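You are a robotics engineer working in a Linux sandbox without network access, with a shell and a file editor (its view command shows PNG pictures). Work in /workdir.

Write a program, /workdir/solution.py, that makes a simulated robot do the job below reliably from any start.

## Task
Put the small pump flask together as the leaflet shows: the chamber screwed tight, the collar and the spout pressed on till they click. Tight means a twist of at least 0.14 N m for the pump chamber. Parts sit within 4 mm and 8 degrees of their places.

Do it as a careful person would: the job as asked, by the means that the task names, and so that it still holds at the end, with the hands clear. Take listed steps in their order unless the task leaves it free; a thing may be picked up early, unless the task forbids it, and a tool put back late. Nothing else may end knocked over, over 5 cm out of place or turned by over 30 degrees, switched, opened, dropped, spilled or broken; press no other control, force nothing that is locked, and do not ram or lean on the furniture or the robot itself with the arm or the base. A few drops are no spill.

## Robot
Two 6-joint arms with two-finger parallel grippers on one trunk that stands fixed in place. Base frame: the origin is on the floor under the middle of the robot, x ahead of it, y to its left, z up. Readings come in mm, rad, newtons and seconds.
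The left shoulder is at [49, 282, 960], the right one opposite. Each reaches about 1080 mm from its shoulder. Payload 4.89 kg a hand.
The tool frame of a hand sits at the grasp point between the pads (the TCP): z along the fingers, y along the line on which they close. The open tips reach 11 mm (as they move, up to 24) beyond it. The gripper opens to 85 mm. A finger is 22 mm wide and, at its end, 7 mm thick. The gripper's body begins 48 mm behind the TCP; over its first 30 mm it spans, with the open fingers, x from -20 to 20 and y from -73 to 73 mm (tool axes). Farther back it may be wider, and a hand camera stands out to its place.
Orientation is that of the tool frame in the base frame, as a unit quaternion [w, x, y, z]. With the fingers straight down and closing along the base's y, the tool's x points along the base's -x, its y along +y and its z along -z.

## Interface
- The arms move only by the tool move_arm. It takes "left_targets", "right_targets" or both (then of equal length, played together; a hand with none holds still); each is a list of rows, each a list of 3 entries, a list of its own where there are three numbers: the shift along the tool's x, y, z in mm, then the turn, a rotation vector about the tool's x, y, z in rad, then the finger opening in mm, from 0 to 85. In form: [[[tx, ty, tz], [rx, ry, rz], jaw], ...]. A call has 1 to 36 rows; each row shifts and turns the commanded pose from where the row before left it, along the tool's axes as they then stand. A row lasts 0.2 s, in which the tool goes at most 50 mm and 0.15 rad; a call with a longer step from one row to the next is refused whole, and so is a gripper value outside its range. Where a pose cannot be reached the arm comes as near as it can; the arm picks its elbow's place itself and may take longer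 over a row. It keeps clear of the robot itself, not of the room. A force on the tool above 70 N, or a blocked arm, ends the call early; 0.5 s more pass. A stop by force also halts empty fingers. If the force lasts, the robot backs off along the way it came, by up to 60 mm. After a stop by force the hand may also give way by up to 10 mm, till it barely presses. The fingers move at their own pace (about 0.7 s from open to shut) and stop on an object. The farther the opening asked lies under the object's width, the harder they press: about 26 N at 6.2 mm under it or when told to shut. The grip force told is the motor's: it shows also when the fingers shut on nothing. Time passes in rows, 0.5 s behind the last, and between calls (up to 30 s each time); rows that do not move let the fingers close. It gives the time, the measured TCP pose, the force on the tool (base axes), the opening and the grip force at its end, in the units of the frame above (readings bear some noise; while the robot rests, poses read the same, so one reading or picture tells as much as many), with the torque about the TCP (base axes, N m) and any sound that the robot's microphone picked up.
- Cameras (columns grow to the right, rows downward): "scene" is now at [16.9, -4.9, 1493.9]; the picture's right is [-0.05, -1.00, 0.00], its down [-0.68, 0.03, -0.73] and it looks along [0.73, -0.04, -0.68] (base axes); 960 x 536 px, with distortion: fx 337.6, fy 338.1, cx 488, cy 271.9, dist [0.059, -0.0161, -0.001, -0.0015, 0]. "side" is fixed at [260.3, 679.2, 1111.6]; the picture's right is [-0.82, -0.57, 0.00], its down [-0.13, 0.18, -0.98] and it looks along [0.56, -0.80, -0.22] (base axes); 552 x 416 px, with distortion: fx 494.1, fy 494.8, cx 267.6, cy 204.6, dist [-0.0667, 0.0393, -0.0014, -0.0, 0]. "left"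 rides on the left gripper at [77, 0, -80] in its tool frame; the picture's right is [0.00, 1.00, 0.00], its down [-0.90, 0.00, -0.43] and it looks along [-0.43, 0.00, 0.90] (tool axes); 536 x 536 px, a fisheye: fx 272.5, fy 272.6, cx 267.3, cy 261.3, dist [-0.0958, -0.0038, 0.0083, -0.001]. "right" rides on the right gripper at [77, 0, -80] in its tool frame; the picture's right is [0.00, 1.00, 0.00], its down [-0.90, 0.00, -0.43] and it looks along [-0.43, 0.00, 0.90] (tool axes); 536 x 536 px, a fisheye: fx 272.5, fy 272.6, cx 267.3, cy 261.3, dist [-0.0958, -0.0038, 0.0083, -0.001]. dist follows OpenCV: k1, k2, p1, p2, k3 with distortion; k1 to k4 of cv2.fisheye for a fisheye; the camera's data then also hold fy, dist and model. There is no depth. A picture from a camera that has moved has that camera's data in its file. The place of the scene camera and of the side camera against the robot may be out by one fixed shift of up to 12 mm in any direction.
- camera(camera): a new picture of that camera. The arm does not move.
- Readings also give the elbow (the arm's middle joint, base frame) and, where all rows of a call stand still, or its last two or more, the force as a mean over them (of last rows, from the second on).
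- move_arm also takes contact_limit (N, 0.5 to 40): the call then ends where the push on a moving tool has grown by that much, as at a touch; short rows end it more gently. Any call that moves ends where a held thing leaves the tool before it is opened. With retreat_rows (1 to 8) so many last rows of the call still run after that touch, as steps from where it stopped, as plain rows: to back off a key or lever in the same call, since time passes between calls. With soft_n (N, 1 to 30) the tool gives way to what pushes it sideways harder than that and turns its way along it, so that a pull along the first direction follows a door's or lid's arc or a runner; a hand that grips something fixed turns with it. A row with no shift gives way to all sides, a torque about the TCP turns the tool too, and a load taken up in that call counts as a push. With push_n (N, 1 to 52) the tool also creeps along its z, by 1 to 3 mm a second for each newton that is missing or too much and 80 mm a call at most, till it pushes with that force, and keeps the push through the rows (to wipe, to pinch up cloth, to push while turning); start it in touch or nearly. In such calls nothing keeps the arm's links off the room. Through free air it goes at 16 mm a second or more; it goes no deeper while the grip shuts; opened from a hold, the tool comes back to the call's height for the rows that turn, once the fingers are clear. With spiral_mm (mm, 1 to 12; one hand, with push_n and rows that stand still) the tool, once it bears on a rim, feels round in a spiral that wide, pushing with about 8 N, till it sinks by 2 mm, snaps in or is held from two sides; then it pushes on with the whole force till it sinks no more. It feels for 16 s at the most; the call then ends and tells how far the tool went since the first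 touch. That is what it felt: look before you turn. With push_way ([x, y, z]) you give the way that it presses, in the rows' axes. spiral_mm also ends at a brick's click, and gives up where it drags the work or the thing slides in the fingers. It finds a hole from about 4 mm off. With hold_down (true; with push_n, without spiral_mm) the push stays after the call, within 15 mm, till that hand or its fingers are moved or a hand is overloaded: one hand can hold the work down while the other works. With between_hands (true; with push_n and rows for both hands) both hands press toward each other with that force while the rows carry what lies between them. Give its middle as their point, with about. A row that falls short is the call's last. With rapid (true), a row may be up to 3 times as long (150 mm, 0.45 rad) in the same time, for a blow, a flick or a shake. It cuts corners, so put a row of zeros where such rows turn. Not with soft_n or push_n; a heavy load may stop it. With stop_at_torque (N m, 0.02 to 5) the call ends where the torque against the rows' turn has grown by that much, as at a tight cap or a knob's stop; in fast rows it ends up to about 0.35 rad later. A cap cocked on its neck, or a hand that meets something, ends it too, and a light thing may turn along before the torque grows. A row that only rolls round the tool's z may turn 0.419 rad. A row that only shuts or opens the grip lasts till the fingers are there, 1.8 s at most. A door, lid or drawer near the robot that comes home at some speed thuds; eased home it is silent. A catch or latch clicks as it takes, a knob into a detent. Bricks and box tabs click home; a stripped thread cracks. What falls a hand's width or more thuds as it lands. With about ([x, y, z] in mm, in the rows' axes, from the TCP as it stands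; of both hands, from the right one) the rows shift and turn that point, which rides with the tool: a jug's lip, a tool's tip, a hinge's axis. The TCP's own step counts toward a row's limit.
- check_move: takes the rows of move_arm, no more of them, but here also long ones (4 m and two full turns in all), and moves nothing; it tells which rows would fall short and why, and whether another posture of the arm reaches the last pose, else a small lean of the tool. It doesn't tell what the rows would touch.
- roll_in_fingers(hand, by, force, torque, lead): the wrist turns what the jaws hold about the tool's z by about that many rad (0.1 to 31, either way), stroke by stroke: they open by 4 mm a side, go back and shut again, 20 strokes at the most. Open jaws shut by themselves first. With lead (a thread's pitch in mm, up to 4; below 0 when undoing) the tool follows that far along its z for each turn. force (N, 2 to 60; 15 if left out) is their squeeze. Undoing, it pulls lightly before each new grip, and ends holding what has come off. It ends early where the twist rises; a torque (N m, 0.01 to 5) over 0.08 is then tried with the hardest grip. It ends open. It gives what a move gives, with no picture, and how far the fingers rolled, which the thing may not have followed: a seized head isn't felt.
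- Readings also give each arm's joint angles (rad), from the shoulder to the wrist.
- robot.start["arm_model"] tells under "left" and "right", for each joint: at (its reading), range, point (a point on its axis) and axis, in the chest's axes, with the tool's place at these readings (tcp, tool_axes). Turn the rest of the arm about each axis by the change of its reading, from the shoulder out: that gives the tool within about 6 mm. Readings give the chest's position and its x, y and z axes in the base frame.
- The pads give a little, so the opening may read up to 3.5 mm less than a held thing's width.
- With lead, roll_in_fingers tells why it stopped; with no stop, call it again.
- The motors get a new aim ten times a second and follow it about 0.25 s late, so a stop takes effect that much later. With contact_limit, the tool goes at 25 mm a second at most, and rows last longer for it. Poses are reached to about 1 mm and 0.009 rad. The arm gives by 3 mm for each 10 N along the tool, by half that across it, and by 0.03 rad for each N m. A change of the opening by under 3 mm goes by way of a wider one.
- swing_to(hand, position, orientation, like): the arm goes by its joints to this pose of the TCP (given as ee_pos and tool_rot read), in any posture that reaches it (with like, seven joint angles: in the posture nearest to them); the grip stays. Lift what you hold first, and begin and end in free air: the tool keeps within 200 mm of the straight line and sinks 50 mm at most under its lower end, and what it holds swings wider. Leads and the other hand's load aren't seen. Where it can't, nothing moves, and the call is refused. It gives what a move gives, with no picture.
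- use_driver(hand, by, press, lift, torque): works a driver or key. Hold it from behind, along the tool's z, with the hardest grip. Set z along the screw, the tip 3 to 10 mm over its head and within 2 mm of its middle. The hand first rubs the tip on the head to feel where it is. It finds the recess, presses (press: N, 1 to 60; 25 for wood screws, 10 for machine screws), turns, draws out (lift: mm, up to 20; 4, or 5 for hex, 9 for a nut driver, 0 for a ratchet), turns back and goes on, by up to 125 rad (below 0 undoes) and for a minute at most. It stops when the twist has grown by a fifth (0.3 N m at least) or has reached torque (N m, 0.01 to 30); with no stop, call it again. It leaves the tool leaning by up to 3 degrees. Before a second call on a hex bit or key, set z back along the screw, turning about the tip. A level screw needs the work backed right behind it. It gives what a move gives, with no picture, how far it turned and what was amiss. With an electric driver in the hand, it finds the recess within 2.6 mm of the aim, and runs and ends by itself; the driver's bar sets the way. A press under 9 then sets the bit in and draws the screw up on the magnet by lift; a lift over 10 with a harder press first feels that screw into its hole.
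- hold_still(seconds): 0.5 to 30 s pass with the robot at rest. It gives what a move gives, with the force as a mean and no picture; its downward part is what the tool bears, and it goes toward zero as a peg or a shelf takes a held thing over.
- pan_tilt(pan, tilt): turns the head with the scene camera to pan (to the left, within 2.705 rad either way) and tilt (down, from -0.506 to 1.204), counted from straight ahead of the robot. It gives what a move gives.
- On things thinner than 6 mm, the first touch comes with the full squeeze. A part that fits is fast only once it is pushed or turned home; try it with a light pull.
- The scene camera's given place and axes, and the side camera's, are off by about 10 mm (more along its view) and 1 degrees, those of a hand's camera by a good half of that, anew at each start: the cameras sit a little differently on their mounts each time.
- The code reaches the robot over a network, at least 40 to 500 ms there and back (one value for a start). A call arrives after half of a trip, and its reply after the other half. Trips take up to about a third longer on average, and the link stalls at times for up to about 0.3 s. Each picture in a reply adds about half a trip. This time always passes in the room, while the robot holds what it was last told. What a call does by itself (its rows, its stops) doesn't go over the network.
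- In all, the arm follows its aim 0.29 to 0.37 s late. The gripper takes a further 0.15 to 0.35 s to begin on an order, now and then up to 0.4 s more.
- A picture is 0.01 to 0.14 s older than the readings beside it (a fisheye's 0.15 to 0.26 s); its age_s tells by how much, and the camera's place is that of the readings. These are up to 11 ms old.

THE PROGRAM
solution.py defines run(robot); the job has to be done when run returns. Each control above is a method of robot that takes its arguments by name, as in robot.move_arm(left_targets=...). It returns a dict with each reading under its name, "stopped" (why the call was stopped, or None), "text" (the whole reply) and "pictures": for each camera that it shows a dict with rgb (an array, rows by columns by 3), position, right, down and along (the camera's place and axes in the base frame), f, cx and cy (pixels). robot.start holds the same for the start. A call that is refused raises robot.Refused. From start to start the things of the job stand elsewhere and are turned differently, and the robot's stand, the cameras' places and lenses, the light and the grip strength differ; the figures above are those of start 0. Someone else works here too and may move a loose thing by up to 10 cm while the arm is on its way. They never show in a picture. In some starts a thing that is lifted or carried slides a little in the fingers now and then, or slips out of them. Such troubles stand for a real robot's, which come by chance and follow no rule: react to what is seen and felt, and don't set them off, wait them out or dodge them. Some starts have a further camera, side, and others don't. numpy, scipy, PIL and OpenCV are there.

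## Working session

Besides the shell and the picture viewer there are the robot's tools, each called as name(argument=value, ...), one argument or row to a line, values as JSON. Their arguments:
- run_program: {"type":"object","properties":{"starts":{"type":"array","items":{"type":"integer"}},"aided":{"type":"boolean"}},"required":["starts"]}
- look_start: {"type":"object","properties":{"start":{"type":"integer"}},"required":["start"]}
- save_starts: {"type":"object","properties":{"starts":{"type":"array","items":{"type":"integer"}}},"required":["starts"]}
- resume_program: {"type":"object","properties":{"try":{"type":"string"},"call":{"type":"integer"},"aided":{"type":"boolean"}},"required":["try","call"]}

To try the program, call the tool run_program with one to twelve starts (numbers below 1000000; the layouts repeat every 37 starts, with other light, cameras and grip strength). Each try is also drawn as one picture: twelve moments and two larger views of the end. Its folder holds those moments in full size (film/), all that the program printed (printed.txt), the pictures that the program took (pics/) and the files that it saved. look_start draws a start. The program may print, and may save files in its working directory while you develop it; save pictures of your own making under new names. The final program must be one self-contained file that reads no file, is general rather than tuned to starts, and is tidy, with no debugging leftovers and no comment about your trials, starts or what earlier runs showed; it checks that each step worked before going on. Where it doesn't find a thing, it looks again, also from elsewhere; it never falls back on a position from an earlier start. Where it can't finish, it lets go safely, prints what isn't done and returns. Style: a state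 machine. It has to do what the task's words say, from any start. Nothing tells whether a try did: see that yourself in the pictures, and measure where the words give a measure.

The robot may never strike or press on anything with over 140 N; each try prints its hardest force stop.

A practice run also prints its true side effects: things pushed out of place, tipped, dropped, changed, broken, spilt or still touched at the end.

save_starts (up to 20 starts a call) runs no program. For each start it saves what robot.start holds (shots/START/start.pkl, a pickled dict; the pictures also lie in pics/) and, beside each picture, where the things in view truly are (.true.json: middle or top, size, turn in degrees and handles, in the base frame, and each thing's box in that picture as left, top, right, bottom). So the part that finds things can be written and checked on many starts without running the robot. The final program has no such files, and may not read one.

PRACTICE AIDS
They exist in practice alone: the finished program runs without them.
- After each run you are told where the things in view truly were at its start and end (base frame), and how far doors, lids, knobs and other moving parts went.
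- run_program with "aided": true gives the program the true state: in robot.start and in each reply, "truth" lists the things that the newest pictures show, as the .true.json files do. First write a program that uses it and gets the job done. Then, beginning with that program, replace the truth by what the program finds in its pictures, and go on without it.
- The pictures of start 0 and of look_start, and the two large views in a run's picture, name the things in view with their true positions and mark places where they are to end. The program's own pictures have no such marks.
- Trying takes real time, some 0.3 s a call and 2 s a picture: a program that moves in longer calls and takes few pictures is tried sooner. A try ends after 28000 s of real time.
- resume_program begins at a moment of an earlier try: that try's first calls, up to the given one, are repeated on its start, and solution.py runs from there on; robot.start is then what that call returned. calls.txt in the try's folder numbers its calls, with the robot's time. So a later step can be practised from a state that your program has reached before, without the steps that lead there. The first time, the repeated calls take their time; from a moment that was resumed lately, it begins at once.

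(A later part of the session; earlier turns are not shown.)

```bash
cd /workdir && ls && wc -l src/* dev/wrap.py && cat build.sh && cat src/a_head.py src/e_arm.py
```

```text
__pycache__
build.sh
dev
pics
runs
shots
solution.py
src
start0
v
  108 src/a_head.py
  190 src/b_shapes.py
  136 src/c_see.py
  189 src/d_find.py
  112 src/e_arm.py
  376 src/f_job.py
   70 dev/wrap.py
 1181 total
#!/bin/bash
cd /workdir
python - "$1" <<'P'
import sys,glob,re
s='\n\n\n'.join(open(f).read().strip('\n') for f in sorted(glob.glob('src/*.py')))+'\n'
open('dev/final.py','w').write(s)
open('solution.py','w').write(s+(open('dev/wrap.py').read() if sys.argv[1]=='dev' else ''))
P
python -m py_compile solution.py && wc -l solution.py; python -m pyflakes dev/final.py 2>/dev/null; awk 'length>120{print FILENAME": "FNR" too long"}' dev/final.py
"""Puts the small pump flask together, part by part, in the order of its leaflet.

The things are found by matching their outlines in the pictures of the hand cameras, which
are first calibrated on the things themselves. Lengths are in mm and angles in degrees.
"""
import math
from dataclasses import dataclass, field, replace
from functools import cached_property

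import cv2
import numpy as np
from scipy.optimize import least_squares
from scipy.spatial.transform import Rotation

UP = np.array([0.0, 0.0, 1.0])
HALO = np.array([(math.cos(angle), math.sin(angle), 0) for angle in np.radians(range(0, 360, 24))])

# The room: where on the table things can stand, and the nearest that the leaflet's foot comes.
TABLE_X, TABLE_Y, TABLE_Z = (640.0, 1010.0), (-290.0, 390.0), 740.0
LEAFLET_X, LEAFLET_Y, LEAFLET_SLOPE = 930.0, -130.0, 0.5

# The hands. A mount is the shift and turn by which a camera sits otherwise than stated.
CAMERA_ON_TOOL = np.array([77.0, 0.0, -80.0])
CAMERA_AXES = np.array([[0.0, -0.9023, -0.4311], [1.0, 0.0, 0.0], [0.0, -0.4311, 0.9023]])
MOUNT_SPREAD = np.array([6.0, 6.0, 6.0, 0.5, 0.5, 0.5])
WIDE_OPEN = 85.0
PITCH = 20.0
HEADROOM = 35.0

# Poses of the left hand (x, y, least z, yaw, pitch); the right hand's are their mirror images.
PARKING = (600, 330, 1060, 0, 10)
LOOKOUTS = (((740, 235, 1050, 0, 0), (810, 170, 960, 60, 5), (800, 145, 960, -20, 20), (810, 105, 960, -90, 5)),
            ((760, 60, 1020, -20, 0), (850, 230, 990, -70, 10), (730, 170, 960, 30, 0), (780, 260, 960, -40, 10)))

# The things in the order of the search, plainest first, with the least score that counts as a find.
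LEAST_SCORE = {"flask": 0.2, "plunger": 0.42, "gasket": 0.36, "valve": 0.3, "bellows": 0.28, "chamber": 0.23,
               "collar": 0.25, "siphon": 0.15, "spout": 0.22, "spring": 0.18}
PLAIN_PARTS = ("plunger", "gasket", "valve", "bellows", "chamber", "collar")
HOLDER_LIFT = {"siphon": 14.0, "valve": 7.0}
PEG_RADIUS = 43.5

THREAD_PITCH = 3.0
STROKE = 120.0
TIGHT_TWIST = 0.22   # N m, well over the 0.14 that the task asks for


@dataclass(frozen=True)
class Part:
    """A step of the leaflet. The three last heights are those of the part's foot over the flask's."""
    name: str
    width: float    # between the fingers
    bite: float     # height of the finger tips over its foot
    entry: float    # where it begins to need its true place
    bears: float    # where the hand feels it come to bear
    seat: float     # where it sits in the end
    fastening: str = ""


PARTS = (Part("gasket", 48, 8.5, 154, 146.5, 144),
         Part("siphon", 16, 136, 42, 30, 30),
         Part("chamber", 58, 29, 162, 150.4, 143, "screw"),
         Part("valve", 14, 12, 176, 167, 167),
         Part("spring", 24, 23, 186, 166.3, 166),
         Part("bellows", 49, 28, 201, 167.5, 166),
         Part("plunger", 40, 12, 206, 202.3, 202),
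         Part("collar", 58, 8, 226, 192, 192, "click"),
         Part("spout", 21, 9, 152, 140, 140, "click"))


class Setback(Exception):
    """A step did not go as it should."""


def spin(yaw):
    return Rotation.from_euler("z", yaw, degrees=True).as_matrix()


def heading(yaw):
    return spin(yaw)[:, 0]


def bearing(vector):
    return math.degrees(math.atan2(vector[1], vector[0]))


def wrap(angle):
    return (angle + 180.0) % 360.0 - 180.0


def turned(vector):
    """The rotation matrix of a rotation vector in degrees."""
    return cv2.Rodrigues(np.radians(np.asarray(vector, float)))[0]


def tool_axes(yaw, pitch):
    """Fingers down and tipped toward the yaw by the pitch, with the camera on the near side."""
    return spin(yaw) @ turned((0, -pitch, 0)) @ np.diag([-1.0, 1.0, -1.0])


def tool_yaw(axes):
    return bearing(axes[:, 1]) - 90.0


def tip_reach(opening):
    """How far the finger tips stand out beyond the TCP at this opening."""
    return 11.0 + 0.93 * (math.sqrt(57.15 ** 2 - (opening / 2 - 4.9) ** 2) - 43.0)



# --------------------------------------------------------------------------------------
# Moving

class Arm:
    """One arm with its hand and camera. Its load is the held thing, in the tool's axes."""

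    def __init__(self, robot, side):
        self.robot, self.side = robot, side
        self.mirror = 1 if side == "left" else -1
        self.base = np.array([60.0, 420.0 * self.mirror, 0.0])
        self.mount, self.calibrated = np.zeros(6), False
        self.jaw, self.load, self.clicked, self.parked = WIDE_OPEN, None, False, False
        self.read(robot.start)

    def read(self, reply):
        w, x, y, z = reply[f"{self.side}_tool_rot"]
        self.axes = Rotation.from_quat([x, y, z, w]).as_matrix()
        self.tcp = np.array(reply[f"{self.side}_ee_pos"], float)
        self.force = np.array(reply.get(f"{self.side}_mean force", reply[f"{self.side}_ft_force"]), float)
        self.torque = np.array(reply[f"{self.side}_torque"], float)
        self.opening = reply[f"{self.side}_gripper_width"]
        self.clicked |= any(sound in str(reply.get("heard")) for sound in ("snap", "click"))
        if self.load is not None and self.opening < 6:
            self.load = None
            raise Setback("it slipped out of the fingers")

    @property
    def held(self):
        return self.load.carried(self.tcp, self.axes)

    def hold(self, thing):
        self.load = thing.carried(-self.tcp @ self.axes, self.axes.T)

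    def ahead(self, place):
        """The yaw in which the arm points when it reaches for a place."""
        return bearing(place - self.base)

    def pose(self, x, y, z, yaw, pitch):
        """A pose that is given for the left hand, as this hand takes it."""
        return np.array([x, y * self.mirror, z], float), tool_axes(yaw * self.mirror, pitch)

    def twist(self, axis):
        """The torque on the tool about an upright axis, in N m."""
        return self.torque[2] + np.cross((self.tcp - axis) / 1000, self.force)[2]

    def look(self):
        reply = self.robot.camera(camera=self.side)
        self.read(reply)
        return View(reply["pictures"][self.side], self.tcp, self.opening, self.mount)

    def line(self, place, axes, step):
        """Poses on the straight way to a pose. The wrist never turns through the side where it has its stop."""
        middle = -25.0 * self.mirror
        yaws = np.array([middle + wrap(tool_yaw(one) - middle) for one in (self.axes, axes)])
        first = spin(-yaws[0]) @ self.axes
        tipping = Rotation.from_matrix(spin(-yaws[1]) @ axes @ first.T).as_rotvec(degrees=True)
        turn = np.ptp(yaws) + np.linalg.norm(tipping)
        count = math.ceil(max(np.linalg.norm(place - self.tcp) / step, turn / 8, 1))
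        return [(self.tcp + share * (place - self.tcp),
                 spin(np.interp(share, (0, 1), yaws)) @ turned(share * tipping) @ first)
                for share in np.arange(1, count + 1) / count]

    def rows(self, poses):
        return [[((place - start) @ before).tolist(), Rotation.from_matrix(before.T @ axes).as_rotvec().tolist(),
                 float(self.jaw)] for (start, before), (place, axes) in zip([(self.tcp, self.axes), *poses], poses)]

    def follow(self, poses, **options):
        """Goes through the poses; tells whether one of the stops asked for in the options came first."""
        self.parked = False
        rows = self.rows(poses)
        for first in range(0, len(rows), 36):
            reply = self.robot.move_arm(**{f"{self.side}_targets": rows[first:first + 36]}, **options)
            self.read(reply)
            if "left the tool" in str(reply["stopped"]):
                self.load = None
                raise Setback("it slipped out of the fingers")
            if reply["stopped"] and not options:
                raise Setback("the arm was stopped on its way")
            if reply["stopped"]:
                return True
        return False

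    def move(self, place, axes=None, step=30.0, rest=0, **options):
        poses = self.line(place, self.axes if axes is None else axes, step)
        return self.follow(poses + poses[-1:] * rest, **options)

    def creep(self, place, axes=None, step=5.0):
        """Goes to a pose near things, ready to stop at a touch."""
        if self.move(place, axes, step, rest=2, contact_limit=5):
            raise Setback("the hand met something on its way")
        if np.linalg.norm(self.tcp - place) > 5:
            raise Setback("the arm fell short")

    def stay(self, **options):
        return self.move(self.tcp, rest=2, **options)

    def can_reach(self, poses):
        reply = self.robot.check_move(**{f"{self.side}_targets": self.rows(poses)})
        return not any("fall short" in key for key in reply)

    def grip(self):
        self.jaw = 0.0
        self.stay()

    def let_go(self, opening):
        """Takes back what the hand presses with, and opens it."""
        if self.force[2] > 2:
            self.move(self.tcp + 0.45 * self.force[2] * UP, step=2)
        self.load, self.jaw = None, min(opening, WIDE_OPEN)
        self.stay()
```

```bash
cd /workdir && cat src/f_job.py && cat dev/wrap.py
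```

```text
# --------------------------------------------------------------------------------------
# The job

class Job:
    """The state machine. Each state is a method that does one step and returns the next state."""
    MOST_SETBACKS = 7

    def __init__(self, robot):
        self.robot = robot
        self.arms = [Arm(robot, "right"), Arm(robot, "left")]
        self.to_do = list(PARTS)
        self.flask_shape = SHAPES["flask"]
        self.things, self.holders = {}, {}
        self.setbacks, self.fruitless_surveys = [], 0
        self.taken_from = self.released_at = None

    def run(self):
        state = self.survey
        while state:
            try:
                state = state()
            except (Setback, self.robot.Refused) as trouble:
                self.setbacks.append(str(trouble))
                print(f"{self.part.name}: {trouble}" if self.to_do else trouble)
                if state in (self.give_up, self.finish):
                    break
                state = self.recover if len(self.setbacks) <= self.MOST_SETBACKS else self.give_up
        print("Not fitted: " + ", ".join(part.name for part in self.to_do) if self.to_do else "The flask is together.")

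    # What is known

    @property
    def part(self):
        return self.to_do[0]

    @property
    def flask(self):
        return self.things["flask"]

    def known(self, but=""):
        return [thing for group in (self.things, self.holders) for name, thing in group.items() if name != but]

    def in_front(self, but):
        """The known things that are tall enough to hide another."""
        return [thing for thing in self.known(but) if thing.shape.height > 35]

    def note(self, name, thing):
        self.things[name] = thing
        if name in HOLDER_LIFT:
            self.holders[name] = Thing(SHAPES[name + " holder"], thing.place - HOLDER_LIFT[name] * UP)

    def find(self, name, views, places):
        thing = Thing(self.flask_shape, TABLE_Z * UP) if name == "flask" else standing(name)
        places = clear_of(places, thing.shape.radius, self.known(name))
        found, score = search(views, thing, places, self.in_front(name)) if len(places) else (None, 0)
        if score > LEAST_SCORE[name]:
            self.note(name, found)

    def confirm(self, name, view, keep_yaw=False):
        """Finds a thing again near where it was, and returns how far that is from there."""
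        before = self.things[name]
        thing = Thing(before.shape.core, before.place, before.axes) if keep_yaw else before
        others = self.in_front(name) + ([self.arm.held] if self.arm.load else [])
        found, score = search([view], thing, around(thing.place, 30, 1.5), others)
        if score < LEAST_SCORE[name]:
            del self.things[name]
            raise Setback(f"the {name} is not where it was")
        self.note(name, replace(found, shape=before.shape))
        return np.linalg.norm(found.place - before.place)

    def confirm_load(self, view):
        arm = self.arm
        pinch = arm.tcp + (tip_reach(self.part.width) - 6) * arm.axes[:, 2]
        arm.hold(fit_held(view, arm.held, pinch)[0])

    def destination(self, height):
        """The part over its place on the flask, with its foot at this height above the flask's."""
        outward = PEG_RADIUS if self.part.name == "spout" else 0.0
        return Thing(SHAPES[self.part.name], self.flask.place + self.flask.axes @ (outward, 0, height), self.flask.axes)

    # Ways through the air

    def clear_height(self):
        """The height at which the lowest point of a hand or its load passes over everything."""
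        tops = [thing.footprint()[:, 3].max() for thing in self.known(self.part.name if self.arm.load else "")]
        return max(*tops, TABLE_Z + self.flask_shape.height, TABLE_Z + 160) + HEADROOM

    def travel(self, place, axes):
        """Rises over everything, then goes to the pose, or over it if it lies lower."""
        arm = self.arm
        height = self.clear_height() + max(25.0, arm.tcp[2] - arm.held.place[2] if arm.load else 0.0)
        if arm.tcp[2] < height - 5:
            arm.move(np.append(arm.tcp[:2], height), step=20)
        arm.move(np.append(place[:2], max(place[2], height)), axes, rest=2)

    def park(self):
        if not self.arm.parked:
            self.travel(*self.arm.pose(*PARKING))
            self.arm.parked = True

    def use(self, arm):
        """Gets the other arm out of this one's way."""
        for self.arm in self.arms:
            if self.arm is not arm:
                self.park()
        self.arm = arm

    def grasps(self, arm):
        """The poses in which a hand can take the part, each with a cost, the cheapest first."""
        part, thing = self.part, self.things[self.part.name]
        pinch, ahead = thing.place + (part.bite + 4) * UP, arm.ahead(thing.place)
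        yaws = ahead + np.arange(-120, 121, 15)
        if not thing.shape.is_round:
            pinch, yaws = pinch + 4 * thing.axes[:, 0], [thing.yaw + 180]
        hand, options = hand_points(part.width + 14), []
        for yaw in yaws:
            axes = tool_axes(yaw, PITCH)
            place = pinch - (tip_reach(part.width) - 4) * axes[:, 2]
            strain = abs(wrap(yaw - ahead)) / 10 + np.linalg.norm(place[:2] - arm.base[:2]) / 20
            options.append((crowding(place + hand @ axes.T, self.known(part.name)) + strain, place, axes))
        return sorted(options, key=lambda option: option[0])

    def choose_grasp(self):
        """Takes the hand that suits the part best, and returns the best pose within its reach."""
        options = {arm: self.grasps(arm) for arm in self.arms}
        for arm in sorted(self.arms, key=lambda arm: options[arm][0][0] - 3 * (arm is self.arm)):
            self.use(arm)
            for _, place, axes in options[arm][:8]:
                if arm.can_reach([(np.append(place[:2], self.clear_height() + 25), axes), (place, axes)]):
                    return place, axes
        raise Setback("neither hand reaches it")

    def pose_over(self, height, aside=(0, 0, 0)):
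        """The tool's pose that holds the part upright over its place, or aside of it in the flask's axes."""
        arm, goal = self.arm, self.destination(height)
        lean = np.cross(arm.held.axes[:, 2], UP)
        axes = turned(np.degrees(lean)) @ arm.axes
        if goal.shape.is_round:
            axes = spin(arm.ahead(goal.place) - tool_yaw(axes)) @ axes
        else:
            axes = spin(goal.yaw - bearing(axes @ arm.load.axes[:, 0])) @ axes
        return goal.place + goal.axes @ aside - axes @ arm.load.place, axes

    # The states

    def survey(self):
        """Looks over the table from several sides and finds the flask and the parts."""
        lookouts, views = LOOKOUTS[self.fruitless_surveys % len(LOOKOUTS)], {}
        for arm in [self.arm] if self.arm.load else self.arms:
            self.use(arm)
            arm.jaw, views[arm] = 0.0 if arm.load else WIDE_OPEN, []
            for lookout in lookouts:
                self.travel(*arm.pose(*lookout))
                views[arm].append(arm.look())
        every_view = sum(views.values(), [])
        wanted = ["flask"] + [part.name for part in self.to_do if not self.arm.load]
        for name in wanted:
            self.things.pop(name, None)
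        self.fruitless_surveys += 1
        if not all(arm.calibrated for arm in views):
            self.calibrate(views)
        for name in LEAST_SCORE:
            if name in wanted and name not in self.things:
                self.find(name, every_view, grid(TABLE_X, TABLE_Y, 2 + SHAPES[name].radius / 30))
        for name in ("flask", self.part.name):
            if name in wanted and name not in self.things:
                raise Setback(f"the {name} is nowhere to be seen")
        self.fruitless_surveys = 0
        return self.carry if self.arm.load else self.approach

    def calibrate(self, views):
        """Finds how the cameras sit on the hands, from the flask and the plainest parts."""
        every_view = sum(views.values(), [])
        for view in every_view:
            view.set_mount(np.zeros(6))
        tracks = track_plain_parts(every_view)
        for arm in views:
            arm.mount = rough_mount(views[arm], tracks)
        self.find("flask", every_view, grid(TABLE_X, TABLE_Y, 4))
        for name, track in tracks.items():
            if track:
                self.find(name, every_view, around(np.median([seen.place for seen in track.values()], 0), 30, 2.5))
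        for arm in views:
            arm.mount, agreement = fine_mount(views[arm], self.things, arm.mount)
            arm.calibrated = agreement > 0.45
        if not all(arm.calibrated for arm in views):
            raise Setback("the views of a hand camera do not agree")

    def approach(self):
        """Comes down over the part, and looks at it on the way to see that it is still there."""
        name = self.part.name
        if name not in self.things:
            return self.survey
        place, axes = self.choose_grasp()
        arm = self.arm
        arm.jaw = self.part.width + 14
        self.travel(place, axes)
        view = arm.look()
        changes = [self.confirm(name, view)]
        if np.isfinite(sweep(view, self.flask, np.zeros((1, 3)))[0]):
            changes.append(self.confirm("flask", view))
        if max(changes) > 5:
            raise Setback("things have moved")
        place, axes = self.choose_grasp()
        if arm is not self.arm:
            return self.approach
        self.travel(place, axes)
        arm.creep(place + 55 * UP, axes)
        before = self.things[name]
        if self.confirm(name, arm.look()) > 5 or abs(wrap(self.things[name].yaw - before.yaw)) > 10:
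            raise Setback("it has moved")
        after = self.things[name]
        turn = after.axes @ before.axes.T
        self.taken_from = after.place + turn @ (place - before.place), turn @ axes
        return self.grasp

    def grasp(self):
        """Takes the part and lifts it out."""
        arm, part, (place, axes) = self.arm, self.part, self.taken_from
        arm.creep(place + 30 * UP, axes)
        arm.creep(place, axes, step=3)
        self.close_on(self.things[part.name], ())
        del self.things[part.name]
        arm.move(arm.tcp + 15 * UP, step=3)
        arm.move(arm.tcp + 45 * UP, step=10)
        return self.carry

    def close_on(self, thing, others):
        """Shuts the fingers on a thing, and sees how it sits between them."""
        arm = self.arm
        arm.grip()
        if abs(arm.opening - self.part.width) > 3:
            raise Setback("the fingers did not get hold of it")
        view = arm.look()
        if thing.shape.is_round:
            thing = search([view], thing, around(thing.place, 6, 1), others)[0]
        arm.hold(fit_upright([view], thing, others)[0])

    def carry(self):
        """Brings the part high over the flask, and sees where the flask and the part are."""
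        aside = (0, 35, 0) if self.part.name == "spout" else (0, 0, 0)
        self.travel(*self.pose_over(self.clear_height() - TABLE_Z, aside))
        view = self.arm.look()
        self.confirm_load(view)
        if self.confirm("flask", view) > 5:
            raise Setback("the flask has moved")
        return self.aim

    def aim(self):
        """Lowers the part to just over its place, and lines it up from a close look."""
        arm, height = self.arm, self.part.entry + 6
        aside = (15, 0, 0) if self.part.name == "spout" else (0, 0, 0)
        self.travel(*self.pose_over(height, aside))
        arm.creep(*self.pose_over(height, aside))
        arm.creep(*self.pose_over(height), step=2)
        view = arm.look()
        self.confirm_load(view)
        if self.confirm("flask", view, keep_yaw=True) > 3:
            raise Setback("the flask has moved")
        arm.creep(*self.pose_over(height - 3), step=1)
        return self.insert

    def insert(self):
        """Lowers the part till it bears, and feels for the opening if that is too high."""
        arm, part = self.arm, self.part

        def gap():
            return arm.held.place[2] - TABLE_Z - part.bears

        arm.clicked = False
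        if not arm.move(*self.pose_over(part.bears - 9), step=1.2, contact_limit=4):
            raise Setback("it found nothing to sit on")
        must_click = part.fastening == "click"
        if not arm.clicked and (gap() > 2.5 or must_click):
            arm.stay(push_n=14 if must_click else 7, spiral_mm=3, push_way=(-UP @ arm.axes).tolist())
        if not (must_click and arm.clicked):
            if gap() > 3:
                raise Setback("it did not go in")
            if must_click and not arm.move(arm.tcp + 20 * UP, step=1, contact_limit=3):
                raise Setback("it did not click")
        return self.screw if part.fastening == "screw" else self.release

    def screw(self):
        """Turns the chamber home stroke by stroke, pressing on it so that the flask stays put."""
        arm, opening = self.arm, self.part.width + 9
        arm.let_go(opening)
        axis, place, axes = self.flask.place, arm.tcp, arm.axes

        def arc(start, end, height, step):
            return [(axis + spin(angle) @ (place - axis) + height * UP, spin(angle) @ axes)
                    for angle in np.linspace(start, end, math.ceil(abs(end - start) / step) + 1)[1:]]

        for stroke in range(12):
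            sunk = min(stroke * THREAD_PITCH * STROKE / 360, self.part.bears - self.part.seat)
            arm.follow(arc(wrap(tool_yaw(arm.axes) - tool_yaw(axes)), STROKE / 2 + 0.1, -sunk, 8))
            arm.grip()
            if abs(arm.opening - self.part.width) > 3:
                raise Setback("the fingers did not get hold of it")
            if arm.follow(arc(STROKE / 2, -STROKE / 2, -sunk - 5.5, 5), stop_at_torque=0.14) and self.tighten(axis):
                return self.release
            arm.let_go(opening)
        raise Setback("it does not come tight")

    def tighten(self, axis):
        """Turns on in small steps till the twist is there; tells whether it came."""
        arm = self.arm
        arm.move(arm.tcp - 4 * UP, step=2)
        for _ in range(8):
            arm.move(axis + spin(-2) @ (arm.tcp - axis) - 0.6 * UP, spin(-2) @ arm.axes, rest=2)
            if arm.twist(axis) > TIGHT_TWIST:
                return True
        return False

    def release(self):
        arm = self.arm
        arm.let_go(self.part.width + 9)
        self.released_at = arm.tcp, arm.axes
        arm.move(arm.tcp + 50 * UP, step=8, rest=2)
        return self.check

    def check(self):
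        """Sees that the part has stayed in its place, and goes on to the next."""
        part, view = self.part, self.arm.look()
        seated = self.destination(part.seat)
        core = Thing(self.flask_shape.core, self.flask.place)
        self.note("flask", self.flask.moved(fit_upright([view], core, [seated])[0].place - core.place))
        seated = self.destination(part.seat)
        found, score = search([view], seated, around(seated.place, 10, 1), [self.flask])
        if score < LEAST_SCORE[part.name]:
            raise Setback("it is not on the flask")
        if np.linalg.norm(found.place - seated.place) > 3 or abs(wrap(found.yaw - seated.yaw)) > 6:
            return self.reseat
        if seated.shape.is_round:
            self.flask_shape = self.flask_shape.topped(seated.shape, part.seat)
            self.note("flask", replace(self.flask, shape=self.flask_shape))
        self.to_do.pop(0)
        self.setbacks = []
        return self.approach if self.to_do else self.finish

    def reseat(self):
        """Takes hold of a part that sits amiss, to fit it once more."""
        self.setbacks.append("it sits amiss")
        print(f"{self.part.name}: it sits amiss")
        if len(self.setbacks) > self.MOST_SETBACKS:
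            return self.give_up
        self.arm.creep(*self.released_at, step=3)
        self.close_on(self.destination(self.part.bears), [self.flask])
        return self.insert

    def recover(self):
        """Gets the hand out of where it is, to look again."""
        arm = self.arm
        if arm.load is None:
            arm.let_go(max(arm.opening, self.part.width) + 9)
        if arm.move(arm.tcp + 45 * UP, step=3, contact_limit=8) and arm.load:
            return self.release
        return self.carry if arm.load and "flask" in self.things else self.survey

    def give_up(self):
        """Puts down what the hand holds where it came from."""
        arm = self.arm
        if arm.load:
            place, axes = self.taken_from
            self.travel(place, axes)
            arm.move(place - 5 * UP, axes, step=4, contact_limit=4)
        arm.let_go(arm.opening + 9)
        return self.finish

    def finish(self):
        self.park()


def run(robot):
    Job(robot).run()


# ======================================== development wrapper
import builtins, pickle, time, traceback
LOG = open('log.txt', 'w')
np.set_printoptions(precision=1, suppress=True, linewidth=250)
def log(*a): builtins.print(*a, file=LOG, flush=True)
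class Proxy:
    def __init__(s, robot):
        s.r = robot; s.Refused = robot.Refused; s.truth = {}; s.n = 0; s.calls = 0; s.job = None; s.state = ''; s.clock = 0; s.start = s.take(dict(robot.start))
    def take(s, r):
        for x in r.pop('truth', None) or []:
            k = x['name'].split()[-1]; o = s.truth.get(k)
            if k in SHAPES:
                if o and s.job and s.job.to_do and not (k == s.job.part.name and s.state not in ('survey', 'approach')) and (np.linalg.norm(np.subtract(o['centre'], x['centre'])) > 8 or abs(o['tilt'] - x['tilt']) > 5):
                    log('NOTE [%.0f] MOVED' % r['clock'], k, o['centre'], o['yaw'], '->', x['centre'], x['yaw'], x['tilt'])
                s.truth[k] = x
        s.clock = r.get('clock', s.clock); return r
    def true(s, n):
        t = s.truth[n]; P = np.array([*t['centre'][:2], t['foot_top_z'][0]], float); yaw = 0
        if n == 'flask': P -= 18.5 * heading(t['yaw']); yaw = t['yaw'] - 90
        if n == 'spout': yaw = t['yaw'] - 90; P -= 20.5 * heading(yaw)
        return P, yaw, t['tilt']
    def move_arm(s, **k):
        s.calls += 1; r = s.take(s.r.move_arm(**k)); h = 'left' if 'left_targets' in k else 'right'
        extra = {a: b for a, b in r.items() if a == 'heard' or 'reach' in a or 'went' in a}
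        w, x, y, z = r[h + '_tool_rot']; A = Rotation.from_quat([x, y, z, w]).as_matrix()
        log(f"  #{s.calls} [{r['clock']:.0f}] {h[0]} {len(k[h+'_targets'])}r", ','.join(a[:7] for a in k if 'targ' not in a), r[h + '_ee_pos'], 'y%.0f p%.0f' % (tool_yaw(A), math.degrees(math.acos(min(1, -A[2, 2])))), 'F', np.array(r.get(h + '_mean force', r[h + '_ft_force'])), 'Tz', r[h + '_torque'][2], 'w', r[h + '_gripper_width'], (r['stopped'] or '').split('): ')[-1][:40], extra or '')
        return r
    def check_move(s, **k):
        s.calls += 1; r = s.r.check_move(**k)
        if any('short' in a for a in r): log('  #%d check' % s.calls, r['text'][:110].replace('\n', ' '))
        return r
    def hold_still(s, **k): s.calls += 1; return s.take(s.r.hold_still(**k))
    def camera(s, camera):
        s.calls += 1; r = s.take(s.r.camera(camera=camera)); s.n += 1; j = s.job
        name = '%03d_%s_%s' % (s.n, j.part.name, s.state); log('  #%d pic' % s.calls, name)
        pickle.dump(dict(r['pictures'][camera], hand=camera, truth=dict(s.truth), mount=j.arm.mount, readings={k: v for k, v in r.items() if k != 'pictures'}), open(name + '.pkl', 'wb'))
        return r
def traced(name):
    f = getattr(Job, name)
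    def g(j, *a):
        p = j.robot; p.state = name; part = j.part.name if j.to_do else ''; log('==', name, part); t0 = time.process_time()
        try: return f(j, *a)
        finally:
            out = []
            for n, t in [*j.things.items(), *([(part, j.arm.held)] if j.arm.load else [])]:
                if name == 'survey' or n in ('flask', part):
                    if n in p.truth:
                        P, yaw, tilt = p.true(n); out.append('%s err %s%s%s' % (n, t.place - P, '' if t.shape.is_round else ' y%.0f' % wrap(t.yaw - yaw), ' tilt %d' % tilt if tilt else ''))
                    else: out.append('%s at %s y%.0f' % (n, t.place, t.yaw))
            if name == 'check' and part in p.truth: out.append('TRUE %s %s flask yaw %s' % (p.true(part)[0] - p.true('flask')[0], p.truth[part]['tilt'], p.truth['flask']['yaw']))
            if name in ('survey', 'approach', 'grasp', 'carry', 'aim', 'check'): log('   ->', *out, 'cpu %.0f' % (time.process_time() - t0))
            if name == 'survey': log('   mounts', *[a.mount for a in j.arms])
    setattr(Job, name, g)
for _n in 'survey approach grasp carry aim insert screw release check reseat recover give_up finish set_upright'.split():
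    if hasattr(Job, _n): traced(_n)
_search = search
def search(views, thing, places, others=()):
    f, sc = _search(views, thing, places, others)
    if sys._getframe(1).f_code.co_name in ('find', 'confirm', 'check', 'find_fallen'): log('     seek', [n for n in SHAPES if SHAPES[n].tubes[0] == thing.shape.tubes[0]][0], '%.2f' % sc, f.place, 'y%.0f' % f.yaw)
    return f, sc
import sys
def print(*a):
    log('NOTE', *a)
    if str(a[0]).startswith(('Not', 'The flask is')): builtins.print(*a)
def run(robot):
    p = Proxy(robot); p.job = Job(p)
    try: p.job.run()
    except Exception: log('NOTE CRASH', traceback.format_exc()); raise
```

```bash
cd /workdir && cat src/b_shapes.py src/c_see.py
```

```text
# --------------------------------------------------------------------------------------
# Shapes, each about the middle of its foot

@dataclass
class Shape:
    tubes: list = field(default_factory=list)   # inner radius, outer radius, bottom, top, x
    rims: list = field(default_factory=list)    # radius, height, x: circles that show as edges
    boxes: list = field(default_factory=list)   # two opposite corners
    rods: list = field(default_factory=list)    # two ends and a radius
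    tint: tuple = None                          # weights of red, green and blue that bring it out

    @property
    def height(self):
        return max(tube[3] for tube in self.tubes)

    @property
    def radius(self):
        return max(tube[1] for tube in self.tubes)

    @property
    def core(self):
        """The part of the shape that looks the same however it is turned."""
        return Shape(*([ring for ring in rings if ring[-1] == 0] for rings in (self.tubes, self.rims)))

    @property
    def is_round(self):
        return not (self.boxes or self.rods)

    def topped(self, other, height):
        """This shape with a round one on its axis."""
        return replace(self, rims=self.rims + [(radius, z + height, x) for radius, z, x in other.rims],
                       tubes=self.tubes + [(inner, outer, bottom + height, top + height, x)
                                           for inner, outer, bottom, top, x in other.tubes])

    def hides(self, points, eye):
        """Which of the points this shape covers, seen from the eye (all in its own axes)."""
        ray = eye - points + 1e-9
        hidden = np.zeros(len(points), bool)
        for inner, outer, bottom, top, x in self.tubes:
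            start, flat = points[:, :2] - (x, 0), ray[:, :2]
            ends = (np.array([[bottom + 0.6], [top - 0.6]]) - points[:, 2]) / ray[:, 2]
            first, last = np.clip(ends.min(0), 0, 1), np.clip(ends.max(0), 0, 1)
            closest = np.clip(-(start * flat).sum(1) / (flat * flat).sum(1), first, last)
            near, *far = (np.linalg.norm(start + t[:, None] * flat, axis=1) for t in (closest, first, last))
            hidden |= (last > first) & (near < outer - 0.6) & (np.maximum(*far) > inner + 0.6 * (inner > 0))
        for low, high in self.boxes:
            one, other = (np.add(low, 0.6) - points) / ray, (np.add(high, -0.6) - points) / ray
            hidden |= np.minimum(one, other).max(1).clip(0) < np.maximum(one, other).min(1).clip(None, 1)
        return hidden

    def outline(self, eye, spacing):
        """Points on the edges that the eye sees, and the edges' directions there."""
        points, along, lines = [], [], []
        for radius, height, x in self.rims:
            count = max(12, int(2 * math.pi * radius / spacing))
            angle = np.arange(count) * 2 * math.pi / count
            cos, sin, zero = np.cos(angle), np.sin(angle), np.zeros(count)
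            points.append(np.stack([x + radius * cos, radius * sin, zero + height], 1))
            along.append(np.stack([-sin, cos, zero], 1))
        for _, outer, bottom, top, x in self.tubes:
            distance = math.hypot(eye[0] - x, eye[1])
            for side in (-1, 1) if distance > 1.5 * outer and top - bottom > 6 else ():
                angle = math.atan2(eye[1], eye[0] - x) + side * math.acos(outer / distance)
                at = (x + outer * math.cos(angle), outer * math.sin(angle))
                lines.append(((*at, bottom), (*at, top)))
        for (x0, y0, z0), (x1, y1, z1) in self.boxes:
            lines += [((x0, y, z), (x1, y, z)) for y in (y0, y1) for z in (z0, z1)]
            lines += [((x1, y0, z), (x1, y1, z)) for z in (z0, z1)]
        for start, end, radius in self.rods:
            across = np.cross(end - start, eye - start)
            lines += [(start + side * across, end + side * across) for side in
                      np.array([-radius, radius]) / np.linalg.norm(across)]
        for start, end in lines:
            step = np.subtract(end, start)
            length = np.linalg.norm(step)
            share = (np.arange(math.ceil(length / spacing)) + 0.5) / math.ceil(length / spacing)
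            points.append(start + share[:, None] * step)
            along.append(np.tile(step / length, (len(share), 1)))
        points, along = np.vstack(points), np.vstack(along)
        ray = eye - points
        crosswise = np.linalg.norm(np.cross(ray, along), axis=1) / np.linalg.norm(ray, axis=1)
        keep = ~self.hides(points, eye) & (crosswise > 0.35)
        return points[keep], along[keep]


def round_shape(tubes, rims, tint=None):
    return Shape([(*tube, 0) for tube in tubes], [(*rim, 0) for rim in rims], tint=tint)


def flask_shape():
    """The flask with its peg toward x and its handle 115 degrees further round."""
    shape = round_shape([(0, 55.2, 0, 121), (0, 55.8, 121, 134), (0, 52, 134, 140), (19, 24.5, 140, 154)],
                        [(56, 1), (55.2, 17), (55.3, 121), (52.3, 140), (24.5, 154), (19, 154)])
    shape.tubes.append((0, 4.5, 140, 151, PEG_RADIUS))
    shape.rims += [(3.5, 151.7, PEG_RADIUS), (4.5, 141, PEG_RADIUS)]
    bends = [radius * heading(115) + height * UP for radius, height in ((56, 126), (88, 123), (88, 43), (56, 30))]
    shape.rods = [(start, end, 6.5) for start, end in zip(bends, bends[1:])]
    return shape


SHAPES = {
    "flask": flask_shape(),
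    "gasket": round_shape([(15, 18.8, 1, 10), (15, 24, 10, 14)], [(24, 14), (15, 13.7), (24, 10.3), (18.8, 1)]),
    "siphon": round_shape([(0, 3.5, 0, 128), (0, 21, 128, 132), (3, 8, 132, 146)],
                          [(21, 132), (21, 128), (8, 146), (3, 146), (8, 132.5)]),
    "chamber": round_shape([(25.5, 29, 0, 49), (8.5, 26, 20, 23)], [(29, 49), (25.5, 49), (29.2, 0.6), (8.5, 23)]),
    "valve": round_shape([(0, 2.4, 0, 9.5), (0, 6.8, 9.5, 19)], [(6.8, 19), (6.8, 9.5)], tint=(-2, 5, -3)),
    "spring": round_shape([(11.8, 11.8, 2, 34)], [(10.8, 35), (11.8, 2.8)]),
    "bellows": round_shape([(14, 22.2, 36, 40), (14, 24, 3, 36)], [(22.2, 40.2), (14, 40), (24.5, 3)]),
    "plunger": round_shape([(0, 23.8, 4, 7.5), (0, 20, 7.5, 22)],
                           [(17.8, 24.4), (23.8, 7.8), (23.9, 4.2), (20, 7.5)], tint=(1.5, -3, 1.5)),
    "collar": round_shape([(20.6, 29, 18, 22), (26, 29, 0, 18)], [(29, 22), (20.6, 21.6), (29.2, 0.4)]),
    "spout": Shape([(0, 10.5, 1, 21, 0), (0, 6.3, 1, 13, 44)], [(10, 22, 0), (10.5, 1.5, 0), (6.3, 1.5, 44)],
                   [((4, -9, 13), (50.7, 9, 21.2))]),
    "siphon holder": round_shape([(0, 48, 0, 14), (0, 11, 14, 60)], []),
    "valve holder": round_shape([(0, 27, 0, 16)], []),
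}


@dataclass
class Thing:
    """A shape at a place; its axes are the columns of a matrix."""
    shape: Shape
    place: np.ndarray
    axes: np.ndarray = field(default_factory=lambda: np.eye(3))

    def own(self, points):
        return (points - self.place) @ self.axes

    def hides(self, points, eye):
        return self.shape.hides(self.own(points), self.own(eye))

    def outline(self, eye, spacing):
        points, along = self.shape.outline(self.own(eye), spacing)
        return self.place + points @ self.axes.T, along @ self.axes.T

    def moved(self, shift, turn=(0, 0, 0), pivot=None):
        pivot, rotation = self.place if pivot is None else pivot, turned(turn)
        return Thing(self.shape, pivot + shift + rotation @ (self.place - pivot), rotation @ self.axes)

    def carried(self, place, axes):
        """The same thing, where its own place and axes were given in a frame with these."""
        return Thing(self.shape, place + axes @ self.place, axes @ self.axes)

    @property
    def yaw(self):
        return bearing(self.axes[:, 0])

    def footprint(self):
        """Upright cylinders that hold the thing, as rows of x, y, radius and top."""
        lean = math.sqrt(max(0.0, 1 - self.axes[2, 2] ** 2))
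        strands = [((x, 0, bottom), (x, 0, top), radius, lean * radius)
                   for _, radius, bottom, top, x in self.shape.tubes]
        strands += [((x0 + y, 0, z), (x1 - y, 0, z), y, lean * y) for (x0, _, _), (x1, y, z) in self.shape.boxes]
        strands += [(start, end, radius, radius) for start, end, radius in self.shape.rods]
        return np.array([(x, y, radius, z + rise) for start, end, radius, rise in strands
                         for x, y, z in self.place + np.linspace(start, end, 5) @ self.axes.T])


def gripper_boxes(opening):
    """The gripper's body, links and fingers as boxes in the tool's axes."""
    inside, tip = opening / 2, tip_reach(opening)
    boxes = [((-21, -max(55, inside + 31), -78), (21, max(55, inside + 31), -46))]
    for x, width, front in ((11.5, 8.5, tip + 0.5), (11.5, 15, tip - 16), (16, 32, tip - 36)):
        boxes += [((-x, inside, -48), (x, inside + width, front)),
                  ((-x, -inside - width, -48), (x, -inside, front))]
    return boxes




def hand_points(opening):
    """Points all over the gripper, its camera and the wrist, in the tool's axes."""
    boxes = [*gripper_boxes(opening), ((20, -25, -105), (100, 25, -62))]
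    wrist = [(37 + depth / 10) * HALO - depth * UP for depth in range(80, 200, 20)]
    return np.vstack([*(lattice(low, high, 7) for low, high in boxes), *wrist])


def lattice(low, high, count):
    return np.stack(np.meshgrid(*np.linspace(low, high, count).T), -1).reshape(-1, 3)


def crowding(points, things):
    """A cost that grows as the points come within 15 mm of the things or of the leaflet."""
    behind = points[points[:, 1] > LEAFLET_Y]
    gaps = [np.min(LEAFLET_X + LEAFLET_SLOPE * (behind[:, 2] - TABLE_Z) - behind[:, 0], initial=99)]
    for thing in things:
        x, y, radius, top = thing.footprint().T
        gaps.append(np.maximum(np.hypot(points[:, :1] - x, points[:, 1:2] - y) - radius, points[:, 2:] - top).min())
    return np.sum(np.clip(15 - np.array(gaps), 0, None) ** 2)
# --------------------------------------------------------------------------------------
# Seeing

class View:
    """A picture of a hand camera. The mount says how the camera truly sits on the hand."""
    DIRECTIONS = 12

    def __init__(self, picture, tcp, opening, mount):
        self.lens = picture
        self.image = cv2.GaussianBlur(picture["rgb"].astype(np.float32), (0, 0), 0.7)
        stated = np.array([picture["right"], picture["down"], picture["along"]]).T
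        self.tcp, self.tool_axes = np.array(tcp, float), Rotation.from_matrix(stated @ CAMERA_AXES.T).as_matrix()
        self.tints = {}
        self.set_mount(mount)
        self.free = self.free_pixels(opening)

    def free_pixels(self, opening):
        """The part of the fisheye's circle that the gripper does not cover."""
        height, width = self.image.shape[:2]
        free = cv2.circle(np.zeros((height, width), np.uint8), (width // 2, height // 2), width // 2 - 12, 1, -1)
        for low, high in gripper_boxes(opening):
            pixels = self.project(self.tcp + lattice(low, high, 4) @ self.tool_axes.T)
            cv2.fillConvexPoly(free, cv2.convexHull(np.rint(pixels).astype(np.int32)), 0)
        return free

    def set_mount(self, mount):
        axes = self.tool_axes @ CAMERA_AXES
        self.eye = self.tcp + self.tool_axes @ CAMERA_ON_TOOL + axes @ mount[:3]
        self.axes = axes @ turned(mount[3:])

    def project(self, points):
        x, y, z = np.moveaxis((points - self.eye.astype(points.dtype)) @ self.axes.astype(points.dtype), -1, 0)
        radius = np.sqrt(x * x + y * y) + 1e-6
        angle = np.arctan2(radius, z)
        lens, square = self.lens, angle * angle
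        k1, k2, k3, k4 = map(float, lens["dist"])
        scale = angle * (1 + square * (k1 + square * (k2 + square * (k3 + square * k4)))) / radius
        return np.stack([lens["cx"] + lens["f"] * scale * x, lens["cy"] + lens["fy"] * scale * y], -1)

    def pixel_index(self, points):
        """Where the points lie in the flattened picture."""
        height, width = self.image.shape[:2]
        pixel = (self.project(points) + 0.5).astype(np.int32)
        return pixel[..., 1].clip(0, height - 1) * width + pixel[..., 0].clip(0, width - 1)

    def sees(self, points, others=()):
        seen = self.free.ravel()[self.pixel_index(points)] > 0
        for thing in others:
            seen &= ~thing.hides(points, self.eye)
        return seen

    def normals(self, points, along):
        step = self.project(points + 0.1 * along) - self.project(points)
        return step[:, ::-1] * (1, -1) / np.linalg.norm(step, axis=1, keepdims=True)

    def edges_of(self, thing, others=(), pixels=3.0):
        """The visible points on a thing's edges, and the edges' normals in the picture."""
        spacing = pixels * np.linalg.norm(thing.place - self.eye) / self.lens["f"]
        points, along = thing.outline(self.eye, spacing)
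        seen = self.sees(points, others)
        return points[seen], self.normals(points[seen], along[seen])

    @cached_property
    def edge_maps(self):
        """For each direction of the normal, how clear an edge each pixel shows (0 to 1)."""
        tone = 100 * np.log(self.image + 25)
        across, down = (cv2.Sobel(tone, cv2.CV_32F, *order) / 8 for order in ((1, 0), (0, 1)))
        xx, xy, yy = ((a * b).sum(2).ravel() for a, b in ((across, across), (across, down), (down, down)))
        turns = [heading(180 * k / self.DIRECTIONS).tolist() for k in range(self.DIRECTIONS)]
        steep = np.sqrt([np.abs(c * c * xx + 2 * c * s * xy + s * s * yy) for c, s, _ in turns])
        return (steep - 1.5 * np.roll(steep, self.DIRECTIONS // 2, 0)).clip(0) / (steep + 4)

    @cached_property
    def clutter(self):
        return cv2.blur(self.edge_maps.max(0).reshape(self.free.shape), (7, 7)).ravel()

    def match(self, points, normals, tint=None):
        """For each point, how clearly an edge with that normal passes through it, plus its tint."""
        index = self.pixel_index(points)
        direction = np.rint(np.arctan2(normals[:, 1], normals[:, 0]) * self.DIRECTIONS / math.pi).astype(int)
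        merit = self.edge_maps[direction % self.DIRECTIONS, index]
        if tint and tint not in self.tints:
            self.tints[tint] = (self.image @ np.float32(tint) / (self.image.sum(2) + 40)).clip(0, 0.4).ravel()
        return merit + self.tints[tint][index] if tint else merit

    def nearest_edges(self, points, normals, reach):
        """Where each point's edge lies along its normal, in pixels, and how clear it is (0 to 1)."""
        pixels = self.project(points)
        offsets = np.arange(-reach - 1, reach + 1.01, 0.5)
        across = (pixels[:, None] + offsets[:, None] * normals[:, None]).astype(np.float32)
        line = cv2.remap(self.image, across[..., 0], across[..., 1], cv2.INTER_CUBIC)
        steep = np.linalg.norm(line[:, 2:] - line[:, :-2], axis=2)
        before, here, after = steep[:, :-2], steep[:, 1:-1], steep[:, 2:]
        merit = here * (here >= before) * (here > after) * np.exp(-(offsets[2:-2] / reach) ** 2)
        best = np.arange(len(points)), merit.argmax(1)
        bend = np.minimum(before[best] - 2 * here[best] + after[best], -1e-6)
        offset = offsets[2:-2][best[1]] + np.clip(0.25 * (before[best] - after[best]) / bend, -0.5, 0.5)
        floor = 0.06 * (line.mean((1, 2)) + 25)
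        return (pixels * normals).sum(1) + offset, (merit[best] > 0) * here[best] / (here[best] + floor)


def adjust(scene, start, spread, reaches=(3.0, 2.0, 1.5)):
    """Changes some numbers till the edges of a scene lie on those of the pictures.

    scene(numbers) gives (view, thing, things in front) for every sighting. The spread says how
    far each number may lie from zero. Returns the numbers and the share of edges that agree.
    """
    numbers, spread = np.array(start, float), np.array(spread, float)
    agreement = 0.0
    for reach in reaches:
        targets = []
        for view, thing, others in scene(numbers):
            points, normals = view.edges_of(thing, others)
            found = view.nearest_edges(points, normals, reach) if len(points) else (np.zeros(0), np.zeros(0))
            targets.append((thing.own(points), normals, *found))
        clarity = np.concatenate([target[3] for target in targets])
        if len(clarity) < 12:
            return numbers, 0.0

        def misses(trial):
            return np.concatenate([(view.project(thing.place + points @ thing.axes.T) * normals).sum(1) - edge
                                   for (view, thing, _), (points, normals, edge, _) in zip(scene(trial), targets)])

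        miss = misses(numbers)
        slope = np.array([misses(numbers + 0.01 * unit) - miss for unit in np.eye(len(numbers))]).T / 0.01
        change = np.zeros(len(numbers))
        for _ in range(6):
            weight = clarity ** 2 / (1 + ((miss + slope @ change) / (0.35 * reach)) ** 2) ** 2
            change = -np.linalg.solve(slope.T @ (weight[:, None] * slope) + np.diag(spread ** -2),
                                      slope.T @ (weight * miss) + numbers * spread ** -2)
        numbers = numbers + change
        agreement = np.mean(clarity * np.exp(-(miss + slope @ change) ** 2))
    scene(numbers)
    return numbers, agreement
```

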